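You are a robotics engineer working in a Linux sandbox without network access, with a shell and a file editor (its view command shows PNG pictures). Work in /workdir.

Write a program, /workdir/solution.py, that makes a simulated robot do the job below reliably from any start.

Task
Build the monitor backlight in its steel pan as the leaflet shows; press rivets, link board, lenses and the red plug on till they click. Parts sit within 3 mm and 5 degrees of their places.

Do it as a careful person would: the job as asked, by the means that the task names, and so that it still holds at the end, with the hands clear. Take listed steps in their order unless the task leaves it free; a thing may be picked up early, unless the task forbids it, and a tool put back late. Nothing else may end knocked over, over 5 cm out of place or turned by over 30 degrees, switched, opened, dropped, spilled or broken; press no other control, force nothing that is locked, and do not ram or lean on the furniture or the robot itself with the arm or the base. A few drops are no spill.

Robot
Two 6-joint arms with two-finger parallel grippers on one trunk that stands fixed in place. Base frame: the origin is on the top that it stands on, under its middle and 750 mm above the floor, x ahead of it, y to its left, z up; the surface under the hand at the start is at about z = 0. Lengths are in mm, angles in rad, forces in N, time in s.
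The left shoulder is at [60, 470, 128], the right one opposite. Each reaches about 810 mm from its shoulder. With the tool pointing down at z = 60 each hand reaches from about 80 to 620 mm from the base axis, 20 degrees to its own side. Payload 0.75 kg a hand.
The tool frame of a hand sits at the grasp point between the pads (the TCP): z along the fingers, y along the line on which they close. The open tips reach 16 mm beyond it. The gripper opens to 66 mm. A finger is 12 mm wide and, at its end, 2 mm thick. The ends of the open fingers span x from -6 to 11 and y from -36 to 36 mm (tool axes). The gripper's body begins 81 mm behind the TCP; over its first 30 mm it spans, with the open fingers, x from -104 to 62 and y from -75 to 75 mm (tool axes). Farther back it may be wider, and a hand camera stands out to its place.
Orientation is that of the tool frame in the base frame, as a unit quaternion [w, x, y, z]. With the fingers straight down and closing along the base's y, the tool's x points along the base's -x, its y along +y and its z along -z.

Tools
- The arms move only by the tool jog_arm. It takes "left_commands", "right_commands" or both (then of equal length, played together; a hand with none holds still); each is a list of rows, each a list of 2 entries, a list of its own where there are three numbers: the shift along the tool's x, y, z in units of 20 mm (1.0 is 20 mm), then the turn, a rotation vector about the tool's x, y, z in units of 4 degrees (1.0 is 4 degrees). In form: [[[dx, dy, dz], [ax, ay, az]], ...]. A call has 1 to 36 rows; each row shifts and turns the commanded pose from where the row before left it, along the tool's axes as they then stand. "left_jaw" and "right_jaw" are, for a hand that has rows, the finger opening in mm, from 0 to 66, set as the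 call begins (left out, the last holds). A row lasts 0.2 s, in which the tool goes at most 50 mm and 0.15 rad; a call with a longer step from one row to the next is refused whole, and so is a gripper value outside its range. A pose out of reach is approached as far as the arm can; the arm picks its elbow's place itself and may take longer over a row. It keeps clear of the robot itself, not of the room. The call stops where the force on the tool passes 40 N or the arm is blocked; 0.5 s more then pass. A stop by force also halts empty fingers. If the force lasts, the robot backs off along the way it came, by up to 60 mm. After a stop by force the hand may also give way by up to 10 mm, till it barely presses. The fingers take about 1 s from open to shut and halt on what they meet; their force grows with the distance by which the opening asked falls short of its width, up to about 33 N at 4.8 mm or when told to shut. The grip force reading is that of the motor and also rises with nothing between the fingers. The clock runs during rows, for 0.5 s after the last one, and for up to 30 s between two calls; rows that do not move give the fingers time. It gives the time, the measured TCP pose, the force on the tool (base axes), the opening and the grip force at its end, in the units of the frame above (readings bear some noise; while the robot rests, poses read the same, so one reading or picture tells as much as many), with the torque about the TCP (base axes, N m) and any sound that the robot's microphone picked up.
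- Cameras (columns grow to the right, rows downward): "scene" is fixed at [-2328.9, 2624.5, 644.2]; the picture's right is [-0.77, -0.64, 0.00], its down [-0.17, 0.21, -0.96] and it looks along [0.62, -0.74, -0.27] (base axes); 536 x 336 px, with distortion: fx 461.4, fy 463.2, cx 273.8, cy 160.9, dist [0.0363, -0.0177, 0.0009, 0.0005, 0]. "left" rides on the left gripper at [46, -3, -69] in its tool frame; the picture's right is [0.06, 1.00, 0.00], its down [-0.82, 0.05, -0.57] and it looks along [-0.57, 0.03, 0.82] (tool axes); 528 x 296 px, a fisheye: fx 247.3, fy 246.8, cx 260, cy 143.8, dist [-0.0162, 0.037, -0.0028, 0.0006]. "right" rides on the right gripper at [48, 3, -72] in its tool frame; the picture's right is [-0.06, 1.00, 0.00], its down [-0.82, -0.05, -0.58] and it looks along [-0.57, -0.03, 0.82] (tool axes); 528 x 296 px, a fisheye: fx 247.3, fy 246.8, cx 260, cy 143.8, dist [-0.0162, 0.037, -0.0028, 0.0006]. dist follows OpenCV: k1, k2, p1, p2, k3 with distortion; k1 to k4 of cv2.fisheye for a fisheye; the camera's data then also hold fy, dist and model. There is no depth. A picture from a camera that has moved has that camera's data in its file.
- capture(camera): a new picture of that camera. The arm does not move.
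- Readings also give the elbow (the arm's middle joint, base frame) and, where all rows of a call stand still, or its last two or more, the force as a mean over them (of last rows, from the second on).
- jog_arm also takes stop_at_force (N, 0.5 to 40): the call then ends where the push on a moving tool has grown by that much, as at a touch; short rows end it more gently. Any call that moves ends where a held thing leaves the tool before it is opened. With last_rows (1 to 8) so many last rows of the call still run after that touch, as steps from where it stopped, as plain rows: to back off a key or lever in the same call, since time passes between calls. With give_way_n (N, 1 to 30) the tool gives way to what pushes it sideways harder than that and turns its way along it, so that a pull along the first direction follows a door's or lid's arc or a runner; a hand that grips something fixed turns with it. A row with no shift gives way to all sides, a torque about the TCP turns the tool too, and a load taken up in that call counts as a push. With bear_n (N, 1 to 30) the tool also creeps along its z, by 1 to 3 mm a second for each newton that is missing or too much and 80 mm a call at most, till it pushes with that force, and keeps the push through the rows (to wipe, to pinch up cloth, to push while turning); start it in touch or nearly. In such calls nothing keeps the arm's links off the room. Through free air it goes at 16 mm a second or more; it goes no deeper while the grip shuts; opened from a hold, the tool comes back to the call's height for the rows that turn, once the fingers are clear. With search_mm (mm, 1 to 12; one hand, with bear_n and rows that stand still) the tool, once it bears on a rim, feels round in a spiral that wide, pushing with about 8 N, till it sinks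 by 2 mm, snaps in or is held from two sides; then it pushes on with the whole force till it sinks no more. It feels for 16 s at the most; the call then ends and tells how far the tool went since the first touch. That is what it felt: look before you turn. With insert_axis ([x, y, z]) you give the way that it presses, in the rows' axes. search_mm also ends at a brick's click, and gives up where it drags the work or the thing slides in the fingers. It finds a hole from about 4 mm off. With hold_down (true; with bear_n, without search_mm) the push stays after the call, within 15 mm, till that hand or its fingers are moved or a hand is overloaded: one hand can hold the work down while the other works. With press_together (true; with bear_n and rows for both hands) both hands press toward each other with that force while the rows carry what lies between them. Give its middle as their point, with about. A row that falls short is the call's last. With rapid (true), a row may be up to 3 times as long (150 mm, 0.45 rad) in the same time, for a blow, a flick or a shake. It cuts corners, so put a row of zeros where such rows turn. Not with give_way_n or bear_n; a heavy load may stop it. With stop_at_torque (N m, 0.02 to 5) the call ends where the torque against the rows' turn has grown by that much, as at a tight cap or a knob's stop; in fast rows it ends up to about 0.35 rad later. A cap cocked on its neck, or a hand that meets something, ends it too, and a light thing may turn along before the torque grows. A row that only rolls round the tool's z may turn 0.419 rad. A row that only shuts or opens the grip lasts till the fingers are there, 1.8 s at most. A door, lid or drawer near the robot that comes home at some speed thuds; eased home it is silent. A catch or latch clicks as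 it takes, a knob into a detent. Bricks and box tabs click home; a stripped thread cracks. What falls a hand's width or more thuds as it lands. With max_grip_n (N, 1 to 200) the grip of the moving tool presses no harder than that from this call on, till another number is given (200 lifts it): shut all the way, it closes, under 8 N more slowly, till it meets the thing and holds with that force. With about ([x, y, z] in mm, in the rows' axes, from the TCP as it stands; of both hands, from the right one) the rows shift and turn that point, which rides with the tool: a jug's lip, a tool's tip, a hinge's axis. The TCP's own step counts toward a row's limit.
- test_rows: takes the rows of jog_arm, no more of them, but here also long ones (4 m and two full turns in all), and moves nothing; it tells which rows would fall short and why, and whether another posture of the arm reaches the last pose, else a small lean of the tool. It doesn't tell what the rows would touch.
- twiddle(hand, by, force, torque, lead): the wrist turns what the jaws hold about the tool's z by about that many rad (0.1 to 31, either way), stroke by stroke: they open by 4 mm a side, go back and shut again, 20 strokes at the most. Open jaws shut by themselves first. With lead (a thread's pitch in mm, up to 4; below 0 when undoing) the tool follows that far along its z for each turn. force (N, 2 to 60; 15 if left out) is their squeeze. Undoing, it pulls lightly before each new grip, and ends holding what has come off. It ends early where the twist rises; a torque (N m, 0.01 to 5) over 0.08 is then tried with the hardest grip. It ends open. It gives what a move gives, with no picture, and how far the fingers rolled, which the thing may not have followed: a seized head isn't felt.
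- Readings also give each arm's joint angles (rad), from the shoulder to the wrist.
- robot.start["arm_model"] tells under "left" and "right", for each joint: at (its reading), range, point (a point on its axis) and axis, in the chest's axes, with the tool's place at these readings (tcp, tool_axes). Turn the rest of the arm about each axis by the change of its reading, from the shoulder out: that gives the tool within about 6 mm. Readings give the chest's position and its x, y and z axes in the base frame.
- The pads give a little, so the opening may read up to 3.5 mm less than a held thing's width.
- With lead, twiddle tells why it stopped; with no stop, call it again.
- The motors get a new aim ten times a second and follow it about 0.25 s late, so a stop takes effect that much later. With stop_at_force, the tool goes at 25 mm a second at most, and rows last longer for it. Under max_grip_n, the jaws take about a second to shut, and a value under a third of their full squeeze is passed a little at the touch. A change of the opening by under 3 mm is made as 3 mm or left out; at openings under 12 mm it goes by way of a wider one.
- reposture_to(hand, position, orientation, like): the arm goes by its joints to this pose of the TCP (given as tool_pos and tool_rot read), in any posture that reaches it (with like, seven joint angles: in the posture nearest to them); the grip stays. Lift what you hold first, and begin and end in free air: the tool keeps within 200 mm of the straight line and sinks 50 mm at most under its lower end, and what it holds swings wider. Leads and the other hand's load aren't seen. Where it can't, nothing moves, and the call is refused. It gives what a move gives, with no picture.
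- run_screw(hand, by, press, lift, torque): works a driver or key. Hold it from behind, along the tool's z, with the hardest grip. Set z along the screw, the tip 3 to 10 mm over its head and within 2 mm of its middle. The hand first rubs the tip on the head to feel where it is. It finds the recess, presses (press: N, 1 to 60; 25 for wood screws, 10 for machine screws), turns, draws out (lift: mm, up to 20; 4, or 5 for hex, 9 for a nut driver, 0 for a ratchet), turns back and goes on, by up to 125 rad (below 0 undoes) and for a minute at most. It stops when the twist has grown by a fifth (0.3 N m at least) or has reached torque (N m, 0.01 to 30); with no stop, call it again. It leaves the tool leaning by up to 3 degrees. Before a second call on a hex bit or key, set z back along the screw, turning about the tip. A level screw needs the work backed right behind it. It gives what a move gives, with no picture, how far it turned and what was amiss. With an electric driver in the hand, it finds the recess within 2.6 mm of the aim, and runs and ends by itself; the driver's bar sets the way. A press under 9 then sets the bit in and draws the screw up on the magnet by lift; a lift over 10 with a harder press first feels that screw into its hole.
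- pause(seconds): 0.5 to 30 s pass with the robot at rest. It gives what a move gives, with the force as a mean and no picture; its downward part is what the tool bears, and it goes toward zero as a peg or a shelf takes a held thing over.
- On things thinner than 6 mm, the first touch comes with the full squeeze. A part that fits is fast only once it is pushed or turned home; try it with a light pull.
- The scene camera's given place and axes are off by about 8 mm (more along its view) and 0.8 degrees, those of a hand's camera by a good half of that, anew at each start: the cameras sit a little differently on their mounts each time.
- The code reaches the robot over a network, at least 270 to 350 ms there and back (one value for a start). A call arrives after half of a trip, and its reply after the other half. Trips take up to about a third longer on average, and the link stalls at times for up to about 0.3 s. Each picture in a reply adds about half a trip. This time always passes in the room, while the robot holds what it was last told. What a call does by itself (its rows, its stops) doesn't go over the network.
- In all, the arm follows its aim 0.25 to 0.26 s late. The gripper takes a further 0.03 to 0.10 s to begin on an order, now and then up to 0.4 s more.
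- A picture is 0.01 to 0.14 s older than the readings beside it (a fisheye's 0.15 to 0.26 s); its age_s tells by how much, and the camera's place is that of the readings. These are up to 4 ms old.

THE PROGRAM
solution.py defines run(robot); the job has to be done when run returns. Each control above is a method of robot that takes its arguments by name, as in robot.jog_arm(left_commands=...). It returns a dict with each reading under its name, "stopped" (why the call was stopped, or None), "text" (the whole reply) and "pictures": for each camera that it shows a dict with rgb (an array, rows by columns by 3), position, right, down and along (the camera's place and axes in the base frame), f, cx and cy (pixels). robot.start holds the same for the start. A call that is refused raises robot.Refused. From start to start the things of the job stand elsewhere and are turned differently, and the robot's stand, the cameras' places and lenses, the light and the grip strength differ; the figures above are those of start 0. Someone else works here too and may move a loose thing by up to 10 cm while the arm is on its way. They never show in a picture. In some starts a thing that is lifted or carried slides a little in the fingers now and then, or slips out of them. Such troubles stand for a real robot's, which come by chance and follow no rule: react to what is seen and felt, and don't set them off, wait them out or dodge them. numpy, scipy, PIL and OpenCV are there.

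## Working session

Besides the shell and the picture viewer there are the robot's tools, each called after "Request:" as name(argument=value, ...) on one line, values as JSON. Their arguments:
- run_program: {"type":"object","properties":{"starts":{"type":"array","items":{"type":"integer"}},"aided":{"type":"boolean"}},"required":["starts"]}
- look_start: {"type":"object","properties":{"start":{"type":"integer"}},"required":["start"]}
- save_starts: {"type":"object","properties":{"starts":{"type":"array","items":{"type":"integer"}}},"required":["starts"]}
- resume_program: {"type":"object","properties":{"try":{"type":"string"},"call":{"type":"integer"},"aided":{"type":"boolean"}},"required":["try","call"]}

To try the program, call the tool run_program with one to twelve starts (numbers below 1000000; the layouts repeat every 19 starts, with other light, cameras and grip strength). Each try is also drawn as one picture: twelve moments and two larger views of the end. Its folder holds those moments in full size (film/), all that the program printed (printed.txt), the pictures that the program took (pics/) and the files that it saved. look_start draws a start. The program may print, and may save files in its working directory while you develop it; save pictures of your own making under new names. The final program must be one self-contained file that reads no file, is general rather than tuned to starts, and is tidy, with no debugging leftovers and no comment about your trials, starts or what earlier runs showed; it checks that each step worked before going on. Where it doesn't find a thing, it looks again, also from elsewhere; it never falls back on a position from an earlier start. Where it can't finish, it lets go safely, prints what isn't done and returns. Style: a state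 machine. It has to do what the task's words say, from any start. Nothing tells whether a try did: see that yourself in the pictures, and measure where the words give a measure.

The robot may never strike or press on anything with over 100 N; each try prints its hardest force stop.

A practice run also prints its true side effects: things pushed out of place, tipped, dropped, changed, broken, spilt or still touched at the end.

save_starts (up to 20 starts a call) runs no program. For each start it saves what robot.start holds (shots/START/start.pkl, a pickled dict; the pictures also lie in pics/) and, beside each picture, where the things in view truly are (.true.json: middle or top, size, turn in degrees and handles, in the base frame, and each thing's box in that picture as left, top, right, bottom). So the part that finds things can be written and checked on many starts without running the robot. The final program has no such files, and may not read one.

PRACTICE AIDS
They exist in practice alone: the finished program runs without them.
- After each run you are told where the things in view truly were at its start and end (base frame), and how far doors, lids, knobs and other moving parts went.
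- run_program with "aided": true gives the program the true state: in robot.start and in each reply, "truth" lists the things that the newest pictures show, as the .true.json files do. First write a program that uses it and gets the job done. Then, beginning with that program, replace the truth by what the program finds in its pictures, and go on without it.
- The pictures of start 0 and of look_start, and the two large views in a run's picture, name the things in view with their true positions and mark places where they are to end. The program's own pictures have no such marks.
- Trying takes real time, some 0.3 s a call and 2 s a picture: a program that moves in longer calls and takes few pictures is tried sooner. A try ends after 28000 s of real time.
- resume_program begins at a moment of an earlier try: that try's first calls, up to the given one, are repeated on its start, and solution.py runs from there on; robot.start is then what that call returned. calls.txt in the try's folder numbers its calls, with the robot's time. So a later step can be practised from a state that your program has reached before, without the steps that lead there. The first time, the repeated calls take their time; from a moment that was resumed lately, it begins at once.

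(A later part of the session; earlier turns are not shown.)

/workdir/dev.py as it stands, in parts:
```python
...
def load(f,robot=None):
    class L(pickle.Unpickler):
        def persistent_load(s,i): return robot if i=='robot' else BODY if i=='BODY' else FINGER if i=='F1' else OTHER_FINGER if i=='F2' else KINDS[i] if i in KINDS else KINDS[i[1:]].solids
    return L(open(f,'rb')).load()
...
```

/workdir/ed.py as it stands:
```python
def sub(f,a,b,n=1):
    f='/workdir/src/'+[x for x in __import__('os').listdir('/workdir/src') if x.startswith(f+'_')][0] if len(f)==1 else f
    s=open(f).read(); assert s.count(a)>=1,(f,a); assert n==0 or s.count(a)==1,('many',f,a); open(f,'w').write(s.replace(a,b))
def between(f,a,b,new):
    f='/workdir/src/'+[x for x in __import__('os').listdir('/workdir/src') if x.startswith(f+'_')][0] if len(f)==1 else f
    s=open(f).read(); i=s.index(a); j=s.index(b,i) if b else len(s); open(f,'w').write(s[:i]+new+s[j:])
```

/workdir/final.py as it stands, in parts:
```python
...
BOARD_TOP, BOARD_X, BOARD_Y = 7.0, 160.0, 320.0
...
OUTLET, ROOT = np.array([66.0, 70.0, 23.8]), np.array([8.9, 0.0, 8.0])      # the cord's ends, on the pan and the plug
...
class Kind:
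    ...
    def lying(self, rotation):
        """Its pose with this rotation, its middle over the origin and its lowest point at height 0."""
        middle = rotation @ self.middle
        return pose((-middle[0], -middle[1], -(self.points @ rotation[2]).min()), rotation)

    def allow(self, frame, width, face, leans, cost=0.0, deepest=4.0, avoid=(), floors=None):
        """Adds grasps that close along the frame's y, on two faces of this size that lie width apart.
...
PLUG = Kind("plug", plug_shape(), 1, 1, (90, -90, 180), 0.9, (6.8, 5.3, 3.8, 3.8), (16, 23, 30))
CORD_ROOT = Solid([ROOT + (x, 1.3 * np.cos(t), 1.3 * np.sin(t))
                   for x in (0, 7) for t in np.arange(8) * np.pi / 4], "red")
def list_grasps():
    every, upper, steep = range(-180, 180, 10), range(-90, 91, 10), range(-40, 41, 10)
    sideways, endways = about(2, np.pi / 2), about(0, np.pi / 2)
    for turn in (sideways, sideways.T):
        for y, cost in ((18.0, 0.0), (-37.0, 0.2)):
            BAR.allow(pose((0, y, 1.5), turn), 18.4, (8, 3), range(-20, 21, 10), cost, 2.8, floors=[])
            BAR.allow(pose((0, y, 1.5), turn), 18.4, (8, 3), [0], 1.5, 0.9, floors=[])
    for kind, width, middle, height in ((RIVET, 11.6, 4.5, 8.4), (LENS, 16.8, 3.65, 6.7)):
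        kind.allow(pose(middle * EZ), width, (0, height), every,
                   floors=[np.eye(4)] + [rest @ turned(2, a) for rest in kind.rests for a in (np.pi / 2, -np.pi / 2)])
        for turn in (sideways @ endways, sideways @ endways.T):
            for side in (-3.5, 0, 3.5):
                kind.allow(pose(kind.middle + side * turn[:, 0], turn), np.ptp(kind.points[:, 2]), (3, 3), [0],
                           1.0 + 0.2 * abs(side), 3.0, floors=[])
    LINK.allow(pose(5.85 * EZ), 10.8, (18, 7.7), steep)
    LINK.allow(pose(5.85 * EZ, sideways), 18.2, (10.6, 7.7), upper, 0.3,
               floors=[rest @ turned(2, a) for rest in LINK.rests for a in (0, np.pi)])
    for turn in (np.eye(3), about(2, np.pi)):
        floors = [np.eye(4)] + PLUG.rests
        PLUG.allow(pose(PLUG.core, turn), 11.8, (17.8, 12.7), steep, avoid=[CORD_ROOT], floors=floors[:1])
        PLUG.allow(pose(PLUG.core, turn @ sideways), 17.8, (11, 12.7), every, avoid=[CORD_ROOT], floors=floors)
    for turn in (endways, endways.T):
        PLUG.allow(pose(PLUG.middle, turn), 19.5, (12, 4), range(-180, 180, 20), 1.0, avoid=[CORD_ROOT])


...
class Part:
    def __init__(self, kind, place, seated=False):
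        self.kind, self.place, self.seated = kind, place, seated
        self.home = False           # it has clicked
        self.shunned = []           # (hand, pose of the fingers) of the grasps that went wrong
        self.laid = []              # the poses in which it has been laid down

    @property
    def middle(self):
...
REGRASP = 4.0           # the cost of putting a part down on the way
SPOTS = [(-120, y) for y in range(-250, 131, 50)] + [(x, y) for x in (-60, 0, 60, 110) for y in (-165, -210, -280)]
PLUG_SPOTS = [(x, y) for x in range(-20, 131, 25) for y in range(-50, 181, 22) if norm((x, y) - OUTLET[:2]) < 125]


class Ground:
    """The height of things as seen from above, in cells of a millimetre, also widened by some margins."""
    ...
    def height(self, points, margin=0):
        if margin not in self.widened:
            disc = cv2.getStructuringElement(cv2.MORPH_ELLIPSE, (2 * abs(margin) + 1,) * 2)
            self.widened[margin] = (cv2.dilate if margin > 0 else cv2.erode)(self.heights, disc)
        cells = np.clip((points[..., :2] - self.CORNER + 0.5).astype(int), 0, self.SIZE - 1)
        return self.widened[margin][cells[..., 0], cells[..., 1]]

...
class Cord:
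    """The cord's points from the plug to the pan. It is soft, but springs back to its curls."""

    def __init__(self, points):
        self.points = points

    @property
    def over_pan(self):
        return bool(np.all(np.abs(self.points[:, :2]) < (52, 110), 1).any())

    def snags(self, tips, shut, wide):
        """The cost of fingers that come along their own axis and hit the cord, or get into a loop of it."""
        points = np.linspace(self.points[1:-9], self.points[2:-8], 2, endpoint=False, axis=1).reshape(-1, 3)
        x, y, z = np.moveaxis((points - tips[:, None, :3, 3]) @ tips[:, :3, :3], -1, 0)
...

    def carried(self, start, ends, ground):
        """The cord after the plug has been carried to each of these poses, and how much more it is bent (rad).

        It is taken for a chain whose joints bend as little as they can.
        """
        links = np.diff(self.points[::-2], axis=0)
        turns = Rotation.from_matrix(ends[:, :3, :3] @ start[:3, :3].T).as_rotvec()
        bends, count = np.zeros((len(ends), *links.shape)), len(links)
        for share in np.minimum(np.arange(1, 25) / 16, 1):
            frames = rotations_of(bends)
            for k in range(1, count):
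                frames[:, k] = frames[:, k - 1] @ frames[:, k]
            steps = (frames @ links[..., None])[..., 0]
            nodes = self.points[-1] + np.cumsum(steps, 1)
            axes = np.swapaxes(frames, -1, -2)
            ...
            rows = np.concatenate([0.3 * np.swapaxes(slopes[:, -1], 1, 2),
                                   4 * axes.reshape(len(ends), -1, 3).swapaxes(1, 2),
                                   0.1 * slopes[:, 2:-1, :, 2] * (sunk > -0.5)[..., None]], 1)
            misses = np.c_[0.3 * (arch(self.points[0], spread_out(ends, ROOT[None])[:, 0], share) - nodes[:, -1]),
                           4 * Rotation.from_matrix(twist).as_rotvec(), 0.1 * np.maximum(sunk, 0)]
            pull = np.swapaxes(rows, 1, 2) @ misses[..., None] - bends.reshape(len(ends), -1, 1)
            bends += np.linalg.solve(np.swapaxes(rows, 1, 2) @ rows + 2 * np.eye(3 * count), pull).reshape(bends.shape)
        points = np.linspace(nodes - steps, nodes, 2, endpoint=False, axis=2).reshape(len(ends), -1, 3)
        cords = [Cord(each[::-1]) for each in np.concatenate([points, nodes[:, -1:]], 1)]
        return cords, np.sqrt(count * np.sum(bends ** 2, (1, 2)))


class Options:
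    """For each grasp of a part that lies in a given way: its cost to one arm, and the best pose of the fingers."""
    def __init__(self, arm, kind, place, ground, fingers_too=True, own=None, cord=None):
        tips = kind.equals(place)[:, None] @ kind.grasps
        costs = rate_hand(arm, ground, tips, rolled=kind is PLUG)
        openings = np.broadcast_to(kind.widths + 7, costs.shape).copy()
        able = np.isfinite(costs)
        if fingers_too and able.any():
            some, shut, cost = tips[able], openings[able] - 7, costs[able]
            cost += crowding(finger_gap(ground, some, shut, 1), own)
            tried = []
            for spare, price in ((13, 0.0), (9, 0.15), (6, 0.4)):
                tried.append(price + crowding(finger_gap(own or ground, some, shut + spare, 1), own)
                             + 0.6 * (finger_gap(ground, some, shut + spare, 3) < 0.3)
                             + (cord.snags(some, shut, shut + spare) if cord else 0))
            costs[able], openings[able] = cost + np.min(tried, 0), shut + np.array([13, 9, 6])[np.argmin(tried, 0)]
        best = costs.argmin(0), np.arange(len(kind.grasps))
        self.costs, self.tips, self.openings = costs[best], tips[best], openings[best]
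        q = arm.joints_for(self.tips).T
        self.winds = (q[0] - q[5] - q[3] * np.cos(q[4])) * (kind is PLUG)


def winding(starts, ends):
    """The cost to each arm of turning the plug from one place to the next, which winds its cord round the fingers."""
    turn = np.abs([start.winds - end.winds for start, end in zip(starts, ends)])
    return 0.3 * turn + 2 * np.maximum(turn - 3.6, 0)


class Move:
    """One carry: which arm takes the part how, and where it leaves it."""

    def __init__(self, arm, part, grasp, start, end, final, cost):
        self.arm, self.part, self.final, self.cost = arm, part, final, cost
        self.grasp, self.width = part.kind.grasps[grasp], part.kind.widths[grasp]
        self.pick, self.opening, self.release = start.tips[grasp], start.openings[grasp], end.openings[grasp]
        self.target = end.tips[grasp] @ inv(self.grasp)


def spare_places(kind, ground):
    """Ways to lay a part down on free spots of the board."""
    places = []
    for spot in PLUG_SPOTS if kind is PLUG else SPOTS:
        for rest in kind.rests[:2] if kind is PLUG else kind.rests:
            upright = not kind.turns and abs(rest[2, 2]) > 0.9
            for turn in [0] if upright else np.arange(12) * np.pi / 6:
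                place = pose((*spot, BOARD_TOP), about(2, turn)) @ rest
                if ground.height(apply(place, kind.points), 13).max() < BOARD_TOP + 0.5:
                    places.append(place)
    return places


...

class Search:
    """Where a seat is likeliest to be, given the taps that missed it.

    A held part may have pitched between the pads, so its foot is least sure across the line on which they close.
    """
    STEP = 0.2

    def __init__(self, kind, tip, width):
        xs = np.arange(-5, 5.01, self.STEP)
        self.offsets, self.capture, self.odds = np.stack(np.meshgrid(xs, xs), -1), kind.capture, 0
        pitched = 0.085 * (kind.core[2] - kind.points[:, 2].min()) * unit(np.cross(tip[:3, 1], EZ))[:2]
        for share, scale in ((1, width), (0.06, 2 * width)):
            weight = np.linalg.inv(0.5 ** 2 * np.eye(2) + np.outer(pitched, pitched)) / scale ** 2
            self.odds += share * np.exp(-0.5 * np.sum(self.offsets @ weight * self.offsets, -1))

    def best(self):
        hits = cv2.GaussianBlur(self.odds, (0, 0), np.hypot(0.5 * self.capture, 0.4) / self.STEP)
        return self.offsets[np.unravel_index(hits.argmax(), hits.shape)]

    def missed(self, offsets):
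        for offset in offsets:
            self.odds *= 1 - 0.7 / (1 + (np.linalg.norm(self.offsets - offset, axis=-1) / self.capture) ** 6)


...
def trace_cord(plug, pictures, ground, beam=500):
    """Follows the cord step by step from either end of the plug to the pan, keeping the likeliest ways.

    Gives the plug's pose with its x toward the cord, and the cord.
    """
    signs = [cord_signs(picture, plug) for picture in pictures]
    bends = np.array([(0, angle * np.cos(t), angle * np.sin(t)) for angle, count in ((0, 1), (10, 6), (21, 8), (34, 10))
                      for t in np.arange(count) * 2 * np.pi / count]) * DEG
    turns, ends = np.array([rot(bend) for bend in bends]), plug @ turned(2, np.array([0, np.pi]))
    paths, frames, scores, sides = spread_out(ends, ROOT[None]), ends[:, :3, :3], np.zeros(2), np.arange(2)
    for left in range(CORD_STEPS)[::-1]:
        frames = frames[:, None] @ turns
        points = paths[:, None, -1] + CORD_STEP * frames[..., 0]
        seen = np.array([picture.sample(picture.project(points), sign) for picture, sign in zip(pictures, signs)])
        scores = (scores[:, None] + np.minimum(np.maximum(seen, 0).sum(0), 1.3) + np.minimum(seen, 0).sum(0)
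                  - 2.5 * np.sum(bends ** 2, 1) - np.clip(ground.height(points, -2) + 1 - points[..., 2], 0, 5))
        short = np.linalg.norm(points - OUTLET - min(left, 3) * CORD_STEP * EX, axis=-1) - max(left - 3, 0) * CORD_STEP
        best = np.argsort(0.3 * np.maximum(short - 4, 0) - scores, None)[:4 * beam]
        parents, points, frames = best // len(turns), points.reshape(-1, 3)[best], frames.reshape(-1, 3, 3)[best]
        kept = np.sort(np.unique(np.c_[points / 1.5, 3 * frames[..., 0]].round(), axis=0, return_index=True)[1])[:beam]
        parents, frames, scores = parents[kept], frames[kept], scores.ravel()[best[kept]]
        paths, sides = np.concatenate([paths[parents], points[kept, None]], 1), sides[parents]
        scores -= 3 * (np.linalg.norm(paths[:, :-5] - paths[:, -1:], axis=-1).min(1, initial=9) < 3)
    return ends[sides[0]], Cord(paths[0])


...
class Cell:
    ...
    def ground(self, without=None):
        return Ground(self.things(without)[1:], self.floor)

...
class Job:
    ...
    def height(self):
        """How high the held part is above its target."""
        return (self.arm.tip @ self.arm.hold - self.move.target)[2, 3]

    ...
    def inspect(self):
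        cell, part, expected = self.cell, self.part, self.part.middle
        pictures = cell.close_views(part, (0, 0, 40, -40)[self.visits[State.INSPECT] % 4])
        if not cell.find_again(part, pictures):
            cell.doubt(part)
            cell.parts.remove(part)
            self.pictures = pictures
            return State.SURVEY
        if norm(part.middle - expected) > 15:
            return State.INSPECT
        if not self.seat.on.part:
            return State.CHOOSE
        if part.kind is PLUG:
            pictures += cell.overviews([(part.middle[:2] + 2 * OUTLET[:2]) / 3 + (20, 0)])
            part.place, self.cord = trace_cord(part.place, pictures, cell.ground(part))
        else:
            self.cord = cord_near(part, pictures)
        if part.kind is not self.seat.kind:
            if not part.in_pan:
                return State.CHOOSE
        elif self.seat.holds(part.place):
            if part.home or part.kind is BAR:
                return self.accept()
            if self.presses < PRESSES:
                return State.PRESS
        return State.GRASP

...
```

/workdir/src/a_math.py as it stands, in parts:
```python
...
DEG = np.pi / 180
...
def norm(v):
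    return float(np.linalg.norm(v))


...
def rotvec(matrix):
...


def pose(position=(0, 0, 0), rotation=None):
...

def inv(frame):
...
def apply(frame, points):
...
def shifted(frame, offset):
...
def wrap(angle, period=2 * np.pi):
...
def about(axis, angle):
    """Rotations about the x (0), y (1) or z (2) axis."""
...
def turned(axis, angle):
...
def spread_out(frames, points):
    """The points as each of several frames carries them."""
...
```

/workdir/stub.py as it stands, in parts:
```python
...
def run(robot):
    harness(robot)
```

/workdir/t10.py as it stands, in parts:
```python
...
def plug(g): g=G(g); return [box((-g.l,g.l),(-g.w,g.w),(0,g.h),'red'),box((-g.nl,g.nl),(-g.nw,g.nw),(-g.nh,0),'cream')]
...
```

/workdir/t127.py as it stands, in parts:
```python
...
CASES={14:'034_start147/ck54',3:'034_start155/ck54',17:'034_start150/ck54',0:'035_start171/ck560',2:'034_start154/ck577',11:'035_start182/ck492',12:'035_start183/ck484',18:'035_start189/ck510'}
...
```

```bash
cd /workdir && cat > e1.py <<'E'
from ed import *
sub('h','''PLUG_SPOTS = [(x, y) for x in range(-20, 131, 25) for y in range(-50, 181, 22) if norm((x, y) - OUTLET[:2]) < 125]
''','''PLUG_SPOTS = [(x, y) for x in range(-28, 151, 13) for y in range(-74, 200, 13) if norm((x, y) - OUTLET[:2]) < 130]
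TOTTERING = [PLUG.lying(about(0, angle * DEG)) for angle in (120, 150, 180, -150, -120)]
''')
sub('h','''    """The cord's points from the plug to the pan. It is soft, but springs back to its curls."""

    def __init__(self, points):
        self.points = points
''','''    """The cord's points from the plug, whose pose is given, to the pan. It is soft, but springs back to its curls."""

    def __init__(self, points, plug):
        self.points, self.plug = points, plug

    def wound(self, place):
        """How far about the vertical the plug has to be turned to take this pose."""
        return wrap(np.arctan2(*place[1::-1, 0]) - np.arctan2(*self.plug[1::-1, 0]))
''')
sub('h','def carried(self, start, ends, ground):','def carried(self, ends, ground):')
sub('h','ends[:, :3, :3] @ start[:3, :3].T','ends[:, :3, :3] @ self.plug[:3, :3].T')
sub('h','[Cord(each[::-1]) for each in np.concatenate([points, nodes[:, -1:]], 1)]','[Cord(each[::-1], end) for each, end in zip(np.concatenate([points, nodes[:, -1:]], 1), ends)]')
sub('h','self.winds = (q[0] - q[5] - q[3] * np.cos(q[4])) * (kind is PLUG)','self.headings = arm.sign * (q[0] - q[5] - q[3] * np.cos(q[4]))')
between('h','def winding(','class Move','''def winding(part, place, starts, ends):
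    """The cost to each arm of turning the plug from a place to the next, which winds up its cord."""
    turn = np.array([end.headings - start.headings for start, end in zip(starts, ends)])
    if not part.slack:
        return np.zeros_like(turn)
    in_all = np.abs(part.slack.wound(place) + turn)
    return 0.3 * np.abs(turn) + 2 * np.maximum(np.abs(turn) - 3.6, 0) + 1.5 * np.maximum(in_all - 3.4, 0)


''')
between('h','def spare_places(','class Search','''def spare_places(kind, rest, spots, turns, ground):
    """Ways to lay a part down like this on free spots of the board."""
    upright = not kind.turns and abs(rest[2, 2]) > 0.9
    headings = turned(2, np.arange(1 if upright else turns) * 2 * np.pi / turns) @ rest
    places = np.concatenate([shifted(headings, (*spot, BOARD_TOP)) for spot in spots])
    return places[ground.height(spread_out(places, kind.points), 13).max(1) < BOARD_TOP + 0.5]


def halts_for(part, ground):
    """Where a part may be laid down on its way: (pose, its cord there, cost).

    The plug stays as it is laid only where its cord is little bent. One that has rolled on to its back may be let go
    tottering, for the cord to turn it over.
    """
    if not part.slack:
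        return [(place, None, 0.0) for rest in part.kind.rests
                for place in spare_places(part.kind, rest, SPOTS, 12, ground)]
    halts, ways = [], [(rest, PLUG_SPOTS, 24, 500) for rest in PLUG.rests[:2]]
    if part.place[2, 2] < -0.4:
        ways += [(rest, PLUG_SPOTS[::3], 12, 80) for rest in TOTTERING]
    for rest, spots, turns, count in ways:
        places = spare_places(PLUG, rest, spots, turns, ground)
        places = places[Rotation.from_matrix(places[:, :3, :3] @ part.slack.plug[:3, :3].T).magnitude() < 2.9]
        if len(places):
            cords, bends = part.slack.carried(places, ground)
            costs = 0.35 * bends ** 2 + [3 * cord.over_pan for cord in cords]
            halts += [(places[k], cords[k], costs[k]) for k in np.argsort(costs)[:count]]
    return halts


def plan_move(arms, part, seat, ground, cord=None, direct=True, stops=True):
    """The first carry on the cheapest way to the seat, with stops on the board where one grasp will not do."""
    kind, own = part.kind, Ground([part.thing], ground)
    starts = [Options(arm, kind, part.place, ground, own=own, cord=cord) for arm in arms]
    ends = [Options(arm, kind, seat, ground) for arm in arms]
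    first = np.array([start.costs for start in starts]) + kind.costs
    for side, tip in part.shunned:
        for row, arm, start in zip(first, arms, starts):
            row += (arm.side == side) * 2.0 * (np.abs(start.tips[:, :3, :3] - tip[:3, :3]).max((1, 2)) < 0.4)
    last = np.array([end.costs for end in ends])
    total = first + last + winding(part, part.place, starts, ends) + (0 if direct else np.inf)
    a, g = np.unravel_index(total.argmin(), total.shape)
    move = Move(arms[a], part, g, starts[a], ends[a], True, total[a, g])
    halts = halts_for(part, ground) if stops and move.cost > REGRASP + 1 else []
    if halts:
        far = np.array([cost + 0.002 * norm(place[:3, 3] - part.middle)
                        + sum(1.2 * (norm(rotvec(inv(old) @ place)) < 0.7) + 0.4 * (norm((old - place)[:3, 3]) < 20)
                              for old in part.laid) for place, _, cost in halts])
        options = [[Options(arm, kind, place, ground, kind is PLUG, cord=each) for arm in arms]
                   for place, each, _ in halts]
        costs = np.array([[option.costs for option in pair] for pair in options])
        leaving = [winding(part, halt[0], pair, ends) for halt, pair in zip(halts, options)]
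        onward = (costs + kind.costs + last + leaving).min((1, 2))
        for _ in range(2):
            arriving = (costs + (onward + far * (kind is PLUG))[:, None, None] + REGRASP).min(0)
            onward = np.minimum(onward, (costs + kind.costs + arriving).min((1, 2)))
        onward = np.minimum(onward, 4 * REGRASP if part.slack else np.inf) + far + REGRASP
        total = first + costs + [winding(part, part.place, starts, pair) for pair in options] + onward[:, None, None]
        s, a, g = np.unravel_index(total.argmin(), total.shape)
        if total[s, a, g] < move.cost:
            move = Move(arms[a], part, g, starts[a], options[s][a], False, total[s, a, g])
    return move if np.isfinite(move.cost) else None


''')
sub('i','Cord(paths[0])','Cord(paths[0], ends[sides[0]])')
sub('g','''        self.laid = []              # the poses in which it has been laid down
''','''        self.laid = []              # the poses in which it has been laid down
        self.slack = None           # the plug's cord as it lay before it was moved
''')
sub('g','''        PLUG.allow(pose(PLUG.core, turn), 11.8, (17.8, 12.7), steep, avoid=[CORD_ROOT], floors=floors[:1])
''','''        PLUG.allow(pose(PLUG.core, turn), 11.8, (17.8, 12.7), steep, avoid=[CORD_ROOT], floors=floors[:1])
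        PLUG.allow(pose(PLUG.core, turn), 11.8, (17.8, 12.7), range(120, 241, 20), avoid=[CORD_ROOT], floors=floors)
''')
sub('k','''            part.place, self.cord = trace_cord(part.place, pictures, cell.ground(part))
''','''            self.cord = trace_cord(part.place, pictures, cell.ground(part))
            part.place, part.slack = self.cord.plug, part.slack if part.laid else self.cord
''')
sub('i','return ends[sides[0]], Cord(paths[0], ends[sides[0]])','return Cord(paths[0], ends[sides[0]])')
sub('i',"Gives the plug's pose with its x toward the cord, and the cord.","Gives the cord, with the plug's pose turned so that its x is toward it.")
E
python3 e1.py && sed -n 38,92p src/a_math.py && cat > t128.py <<'E'
import sys
from dev import *
from t127 import CASES
def fix(job,first=None):
    job.cord.plug=job.part.place; job.part.slack=first or job.cord
    for p in job.cell.parts: p.__dict__.setdefault('slack',None)
def say(tag,job):
    c,part=job.cell,job.part; t=time.process_time(); wanted=job.seat.kind is PLUG
    m=plan_move(c.arms,part,job.seat.place if wanted else job.seats[-1].drawn,c.ground(part),job.cord,direct=wanted)
    if not m: print(tag,'none'); return
    T=m.target; E=part.slack.carried(T[None],c.ground(part))[1][0]
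    print(tag,m.arm.side,'final' if m.final else 'lay','c%.1f'%m.cost,'w',m.width,apply(T,PLUG.middle).round(),'dir',round(np.arctan2(*T[1::-1,0])/DEG),'roll',round(np.arctan2(T[2,1],T[2,2])/DEG),'E%.1f'%E,'cpu %.0f'%(time.process_time()-t),flush=True)
    return m
if __name__=='__main__':
  first={}
  for k in CASES:
    job,_=load(f'runs/{CASES[k]}_GRASP.pkl'); fix(job); first[k]=job.cord
    if sys.argv[1]=='a': say(k,job)
  if sys.argv[1]=='b':
    for f,k in (('57383_664',3),('57383_613',3),('57000_784',0),('57000_700',0)):
        job,_=load(f'/tmp/re_{f}.pkl'); fix(job,first[k]); say(f,job)
    for f,k in (('034_start163/ck568',11),('035_start182/ck522',11),('034_start164/ck524',12),('034_start147/ck549',14),('034_start155/ck611',3),('034_start150/ck692',17)):
        job,_=load(f'runs/{f}_GRASP.pkl'); fix(job,first[k]); say(f,job)
E
export OPENBLAS_NUM_THREADS=1; python3 t128.py a > /tmp/o1 2>&1 & python3 t128.py b > /tmp/o2 2>&1; wait; cat /tmp/o1 /tmp/o2
```

```text
def pose(position=(0, 0, 0), rotation=None):
    rotation = np.eye(3) if rotation is None else rotation
    out = np.zeros(np.broadcast_shapes(np.shape(position)[:-1], rotation.shape[:-2]) + (4, 4))
    out[..., :3, :3], out[..., :3, 3], out[..., 3, 3] = rotation, position, 1
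    return out


def inv(frame):
    return pose(-frame[:3, :3].T @ frame[:3, 3], frame[:3, :3].T)


def apply(frame, points):
    return np.asarray(points, float) @ frame[:3, :3].T + frame[:3, 3]


def exp6(twist):
    return pose(twist[:3], rot(twist[3:]))


def log6(frame):
    return np.r_[frame[:3, 3], rotvec(frame)]


def shifted(frame, offset):
    return pose(frame[..., :3, 3] + offset, frame[..., :3, :3])


def wrap(angle, period=2 * np.pi):
    return (angle + period / 2) % period - period / 2


def about(axis, angle):
    """Rotations about the x (0), y (1) or z (2) axis."""
    a, b = (axis + 1) % 3, (axis + 2) % 3
    out = np.zeros(np.shape(angle) + (3, 3))
    out[..., axis, axis] = 1
    out[..., a, a] = out[..., b, b] = np.cos(angle)
    out[..., b, a] = np.sin(angle)
    out[..., a, b] = -out[..., b, a]
    return out


def turned(axis, angle):
    return pose(rotation=about(axis, angle))


def pointing(heading, lean=0.0):
    """A tool that points down, turned about the vertical, then leaning so that its camera looks steeper."""
    return about(2, heading) @ np.diag([-1.0, 1, -1]) @ about(1, lean)


def spread_out(frames, points):
    """The points as each of several frames carries them."""
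    return points @ np.swapaxes(frames[..., :3, :3], -1, -2) + frames[..., None, :3, 3]

14 left lay c10.1 w 17.8 [ 63. 147.  13.] dir -30 roll -90 E2.0 cpu 3
3 left lay c12.5 w 17.8 [ 76. 147.  13.] dir 0 roll -90 E2.9 cpu 3
17 left lay c16.4 w 19.5 [115. 121.  13.] dir 90 roll -90 E3.8 cpu 3
0 left lay c15.3 w 17.8 [ 63. 147.  13.] dir 135 roll -90 E1.1 cpu 4
2 left lay c10.2 w 17.8 [ 63. 147.  13.] dir -90 roll -90 E1.7 cpu 4
11 left lay c13.5 w 17.8 [141. 134.  13.] dir 165 roll -90 E2.3 cpu 4
12 left lay c12.1 w 17.8 [115. -48.  13.] dir 180 roll -90 E2.0 cpu 4
18 left lay c8.5 w 17.8 [102.  95.  13.] dir 0 roll -90 E1.8 cpu 4
57383_664 left lay c21.6 w 17.8 [ 11. 160.  17.] dir -30 roll -120 E2.3 cpu 7
57383_613 right lay c13.2 w 17.8 [ 24. 160.  13.] dir 0 roll -90 E2.6 cpu 7
57000_784 left lay c26.4 w 11.8 [-15. 160.  17.] dir -90 roll 180 E3.8 cpu 7
57000_700 left lay c14.9 w 17.8 [ 63. 147.  13.] dir 135 roll -90 E1.1 cpu 4
034_start163/ck568 right final c7.5 w 17.8 [-0. 92. 38.] dir 0 roll 0 E3.7 cpu 4
035_start182/ck522 right final c6.3 w 17.8 [ 0. 92. 38.] dir 0 roll 0 E3.7 cpu 4
034_start164/ck524 left final c2.7 w 17.8 [ 0. 92. 38.] dir 0 roll 0 E5.5 cpu 0
034_start147/ck549 left final c6.8 w 17.8 [-0. 91. 38.] dir 0 roll 0 E2.7 cpu 4
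034_start155/ck611 left lay c10.6 w 17.8 [ 24. 160.  13.] dir -45 roll -90 E1.8 cpu 4
034_start150/ck692 left final c4.2 w 17.8 [-0. 92. 38.] dir 0 roll 0 E7.0 cpu 0
```

```bash
cd /workdir && python3 - <<'E'
from ed import *
sub('h','''    return places[ground.height(spread_out(places, kind.points), 13).max(1) < BOARD_TOP + 0.5]''','''    return places[ground.height(spread_out(places, kind.points), 10 if kind is PLUG else 13).max(1) < BOARD_TOP + 0.5]''')
E
OPENBLAS_NUM_THREADS=1 python3 t128.py a; sed 's/harness(robot)/harness(robot,skip=(LENS,RIVET))/' stub.py > solution.py; cat solution.py
```

```text
14 left lay c9.7 w 17.8 [ 63. 147.  13.] dir -15 roll -90 E2.1 cpu 4
3 left lay c11.8 w 17.8 [ 63. 147.  13.] dir 0 roll -90 E2.6 cpu 4
17 left lay c16.2 w 17.8 [ 89. 121.  13.] dir 120 roll -90 E2.7 cpu 4
0 left lay c15.2 w 17.8 [ 76. 134.  13.] dir 150 roll -90 E1.1 cpu 5
2 left lay c10.2 w 17.8 [ 63. 147.  13.] dir -90 roll -90 E1.7 cpu 5
11 left lay c13.5 w 17.8 [141. 134.  13.] dir 165 roll -90 E2.3 cpu 5
12 left lay c10.3 w 17.8 [102. -35.  13.] dir 180 roll -90 E1.3 cpu 5
18 left lay c8.4 w 17.8 [102.  56.  13.] dir 0 roll -90 E1.3 cpu 5
import os,sys; os.environ['OPENBLAS_NUM_THREADS']='1'; sys.path.insert(0,'/workdir')
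from dev import *
def run(robot):
    harness(robot,skip=(LENS,RIVET))
```

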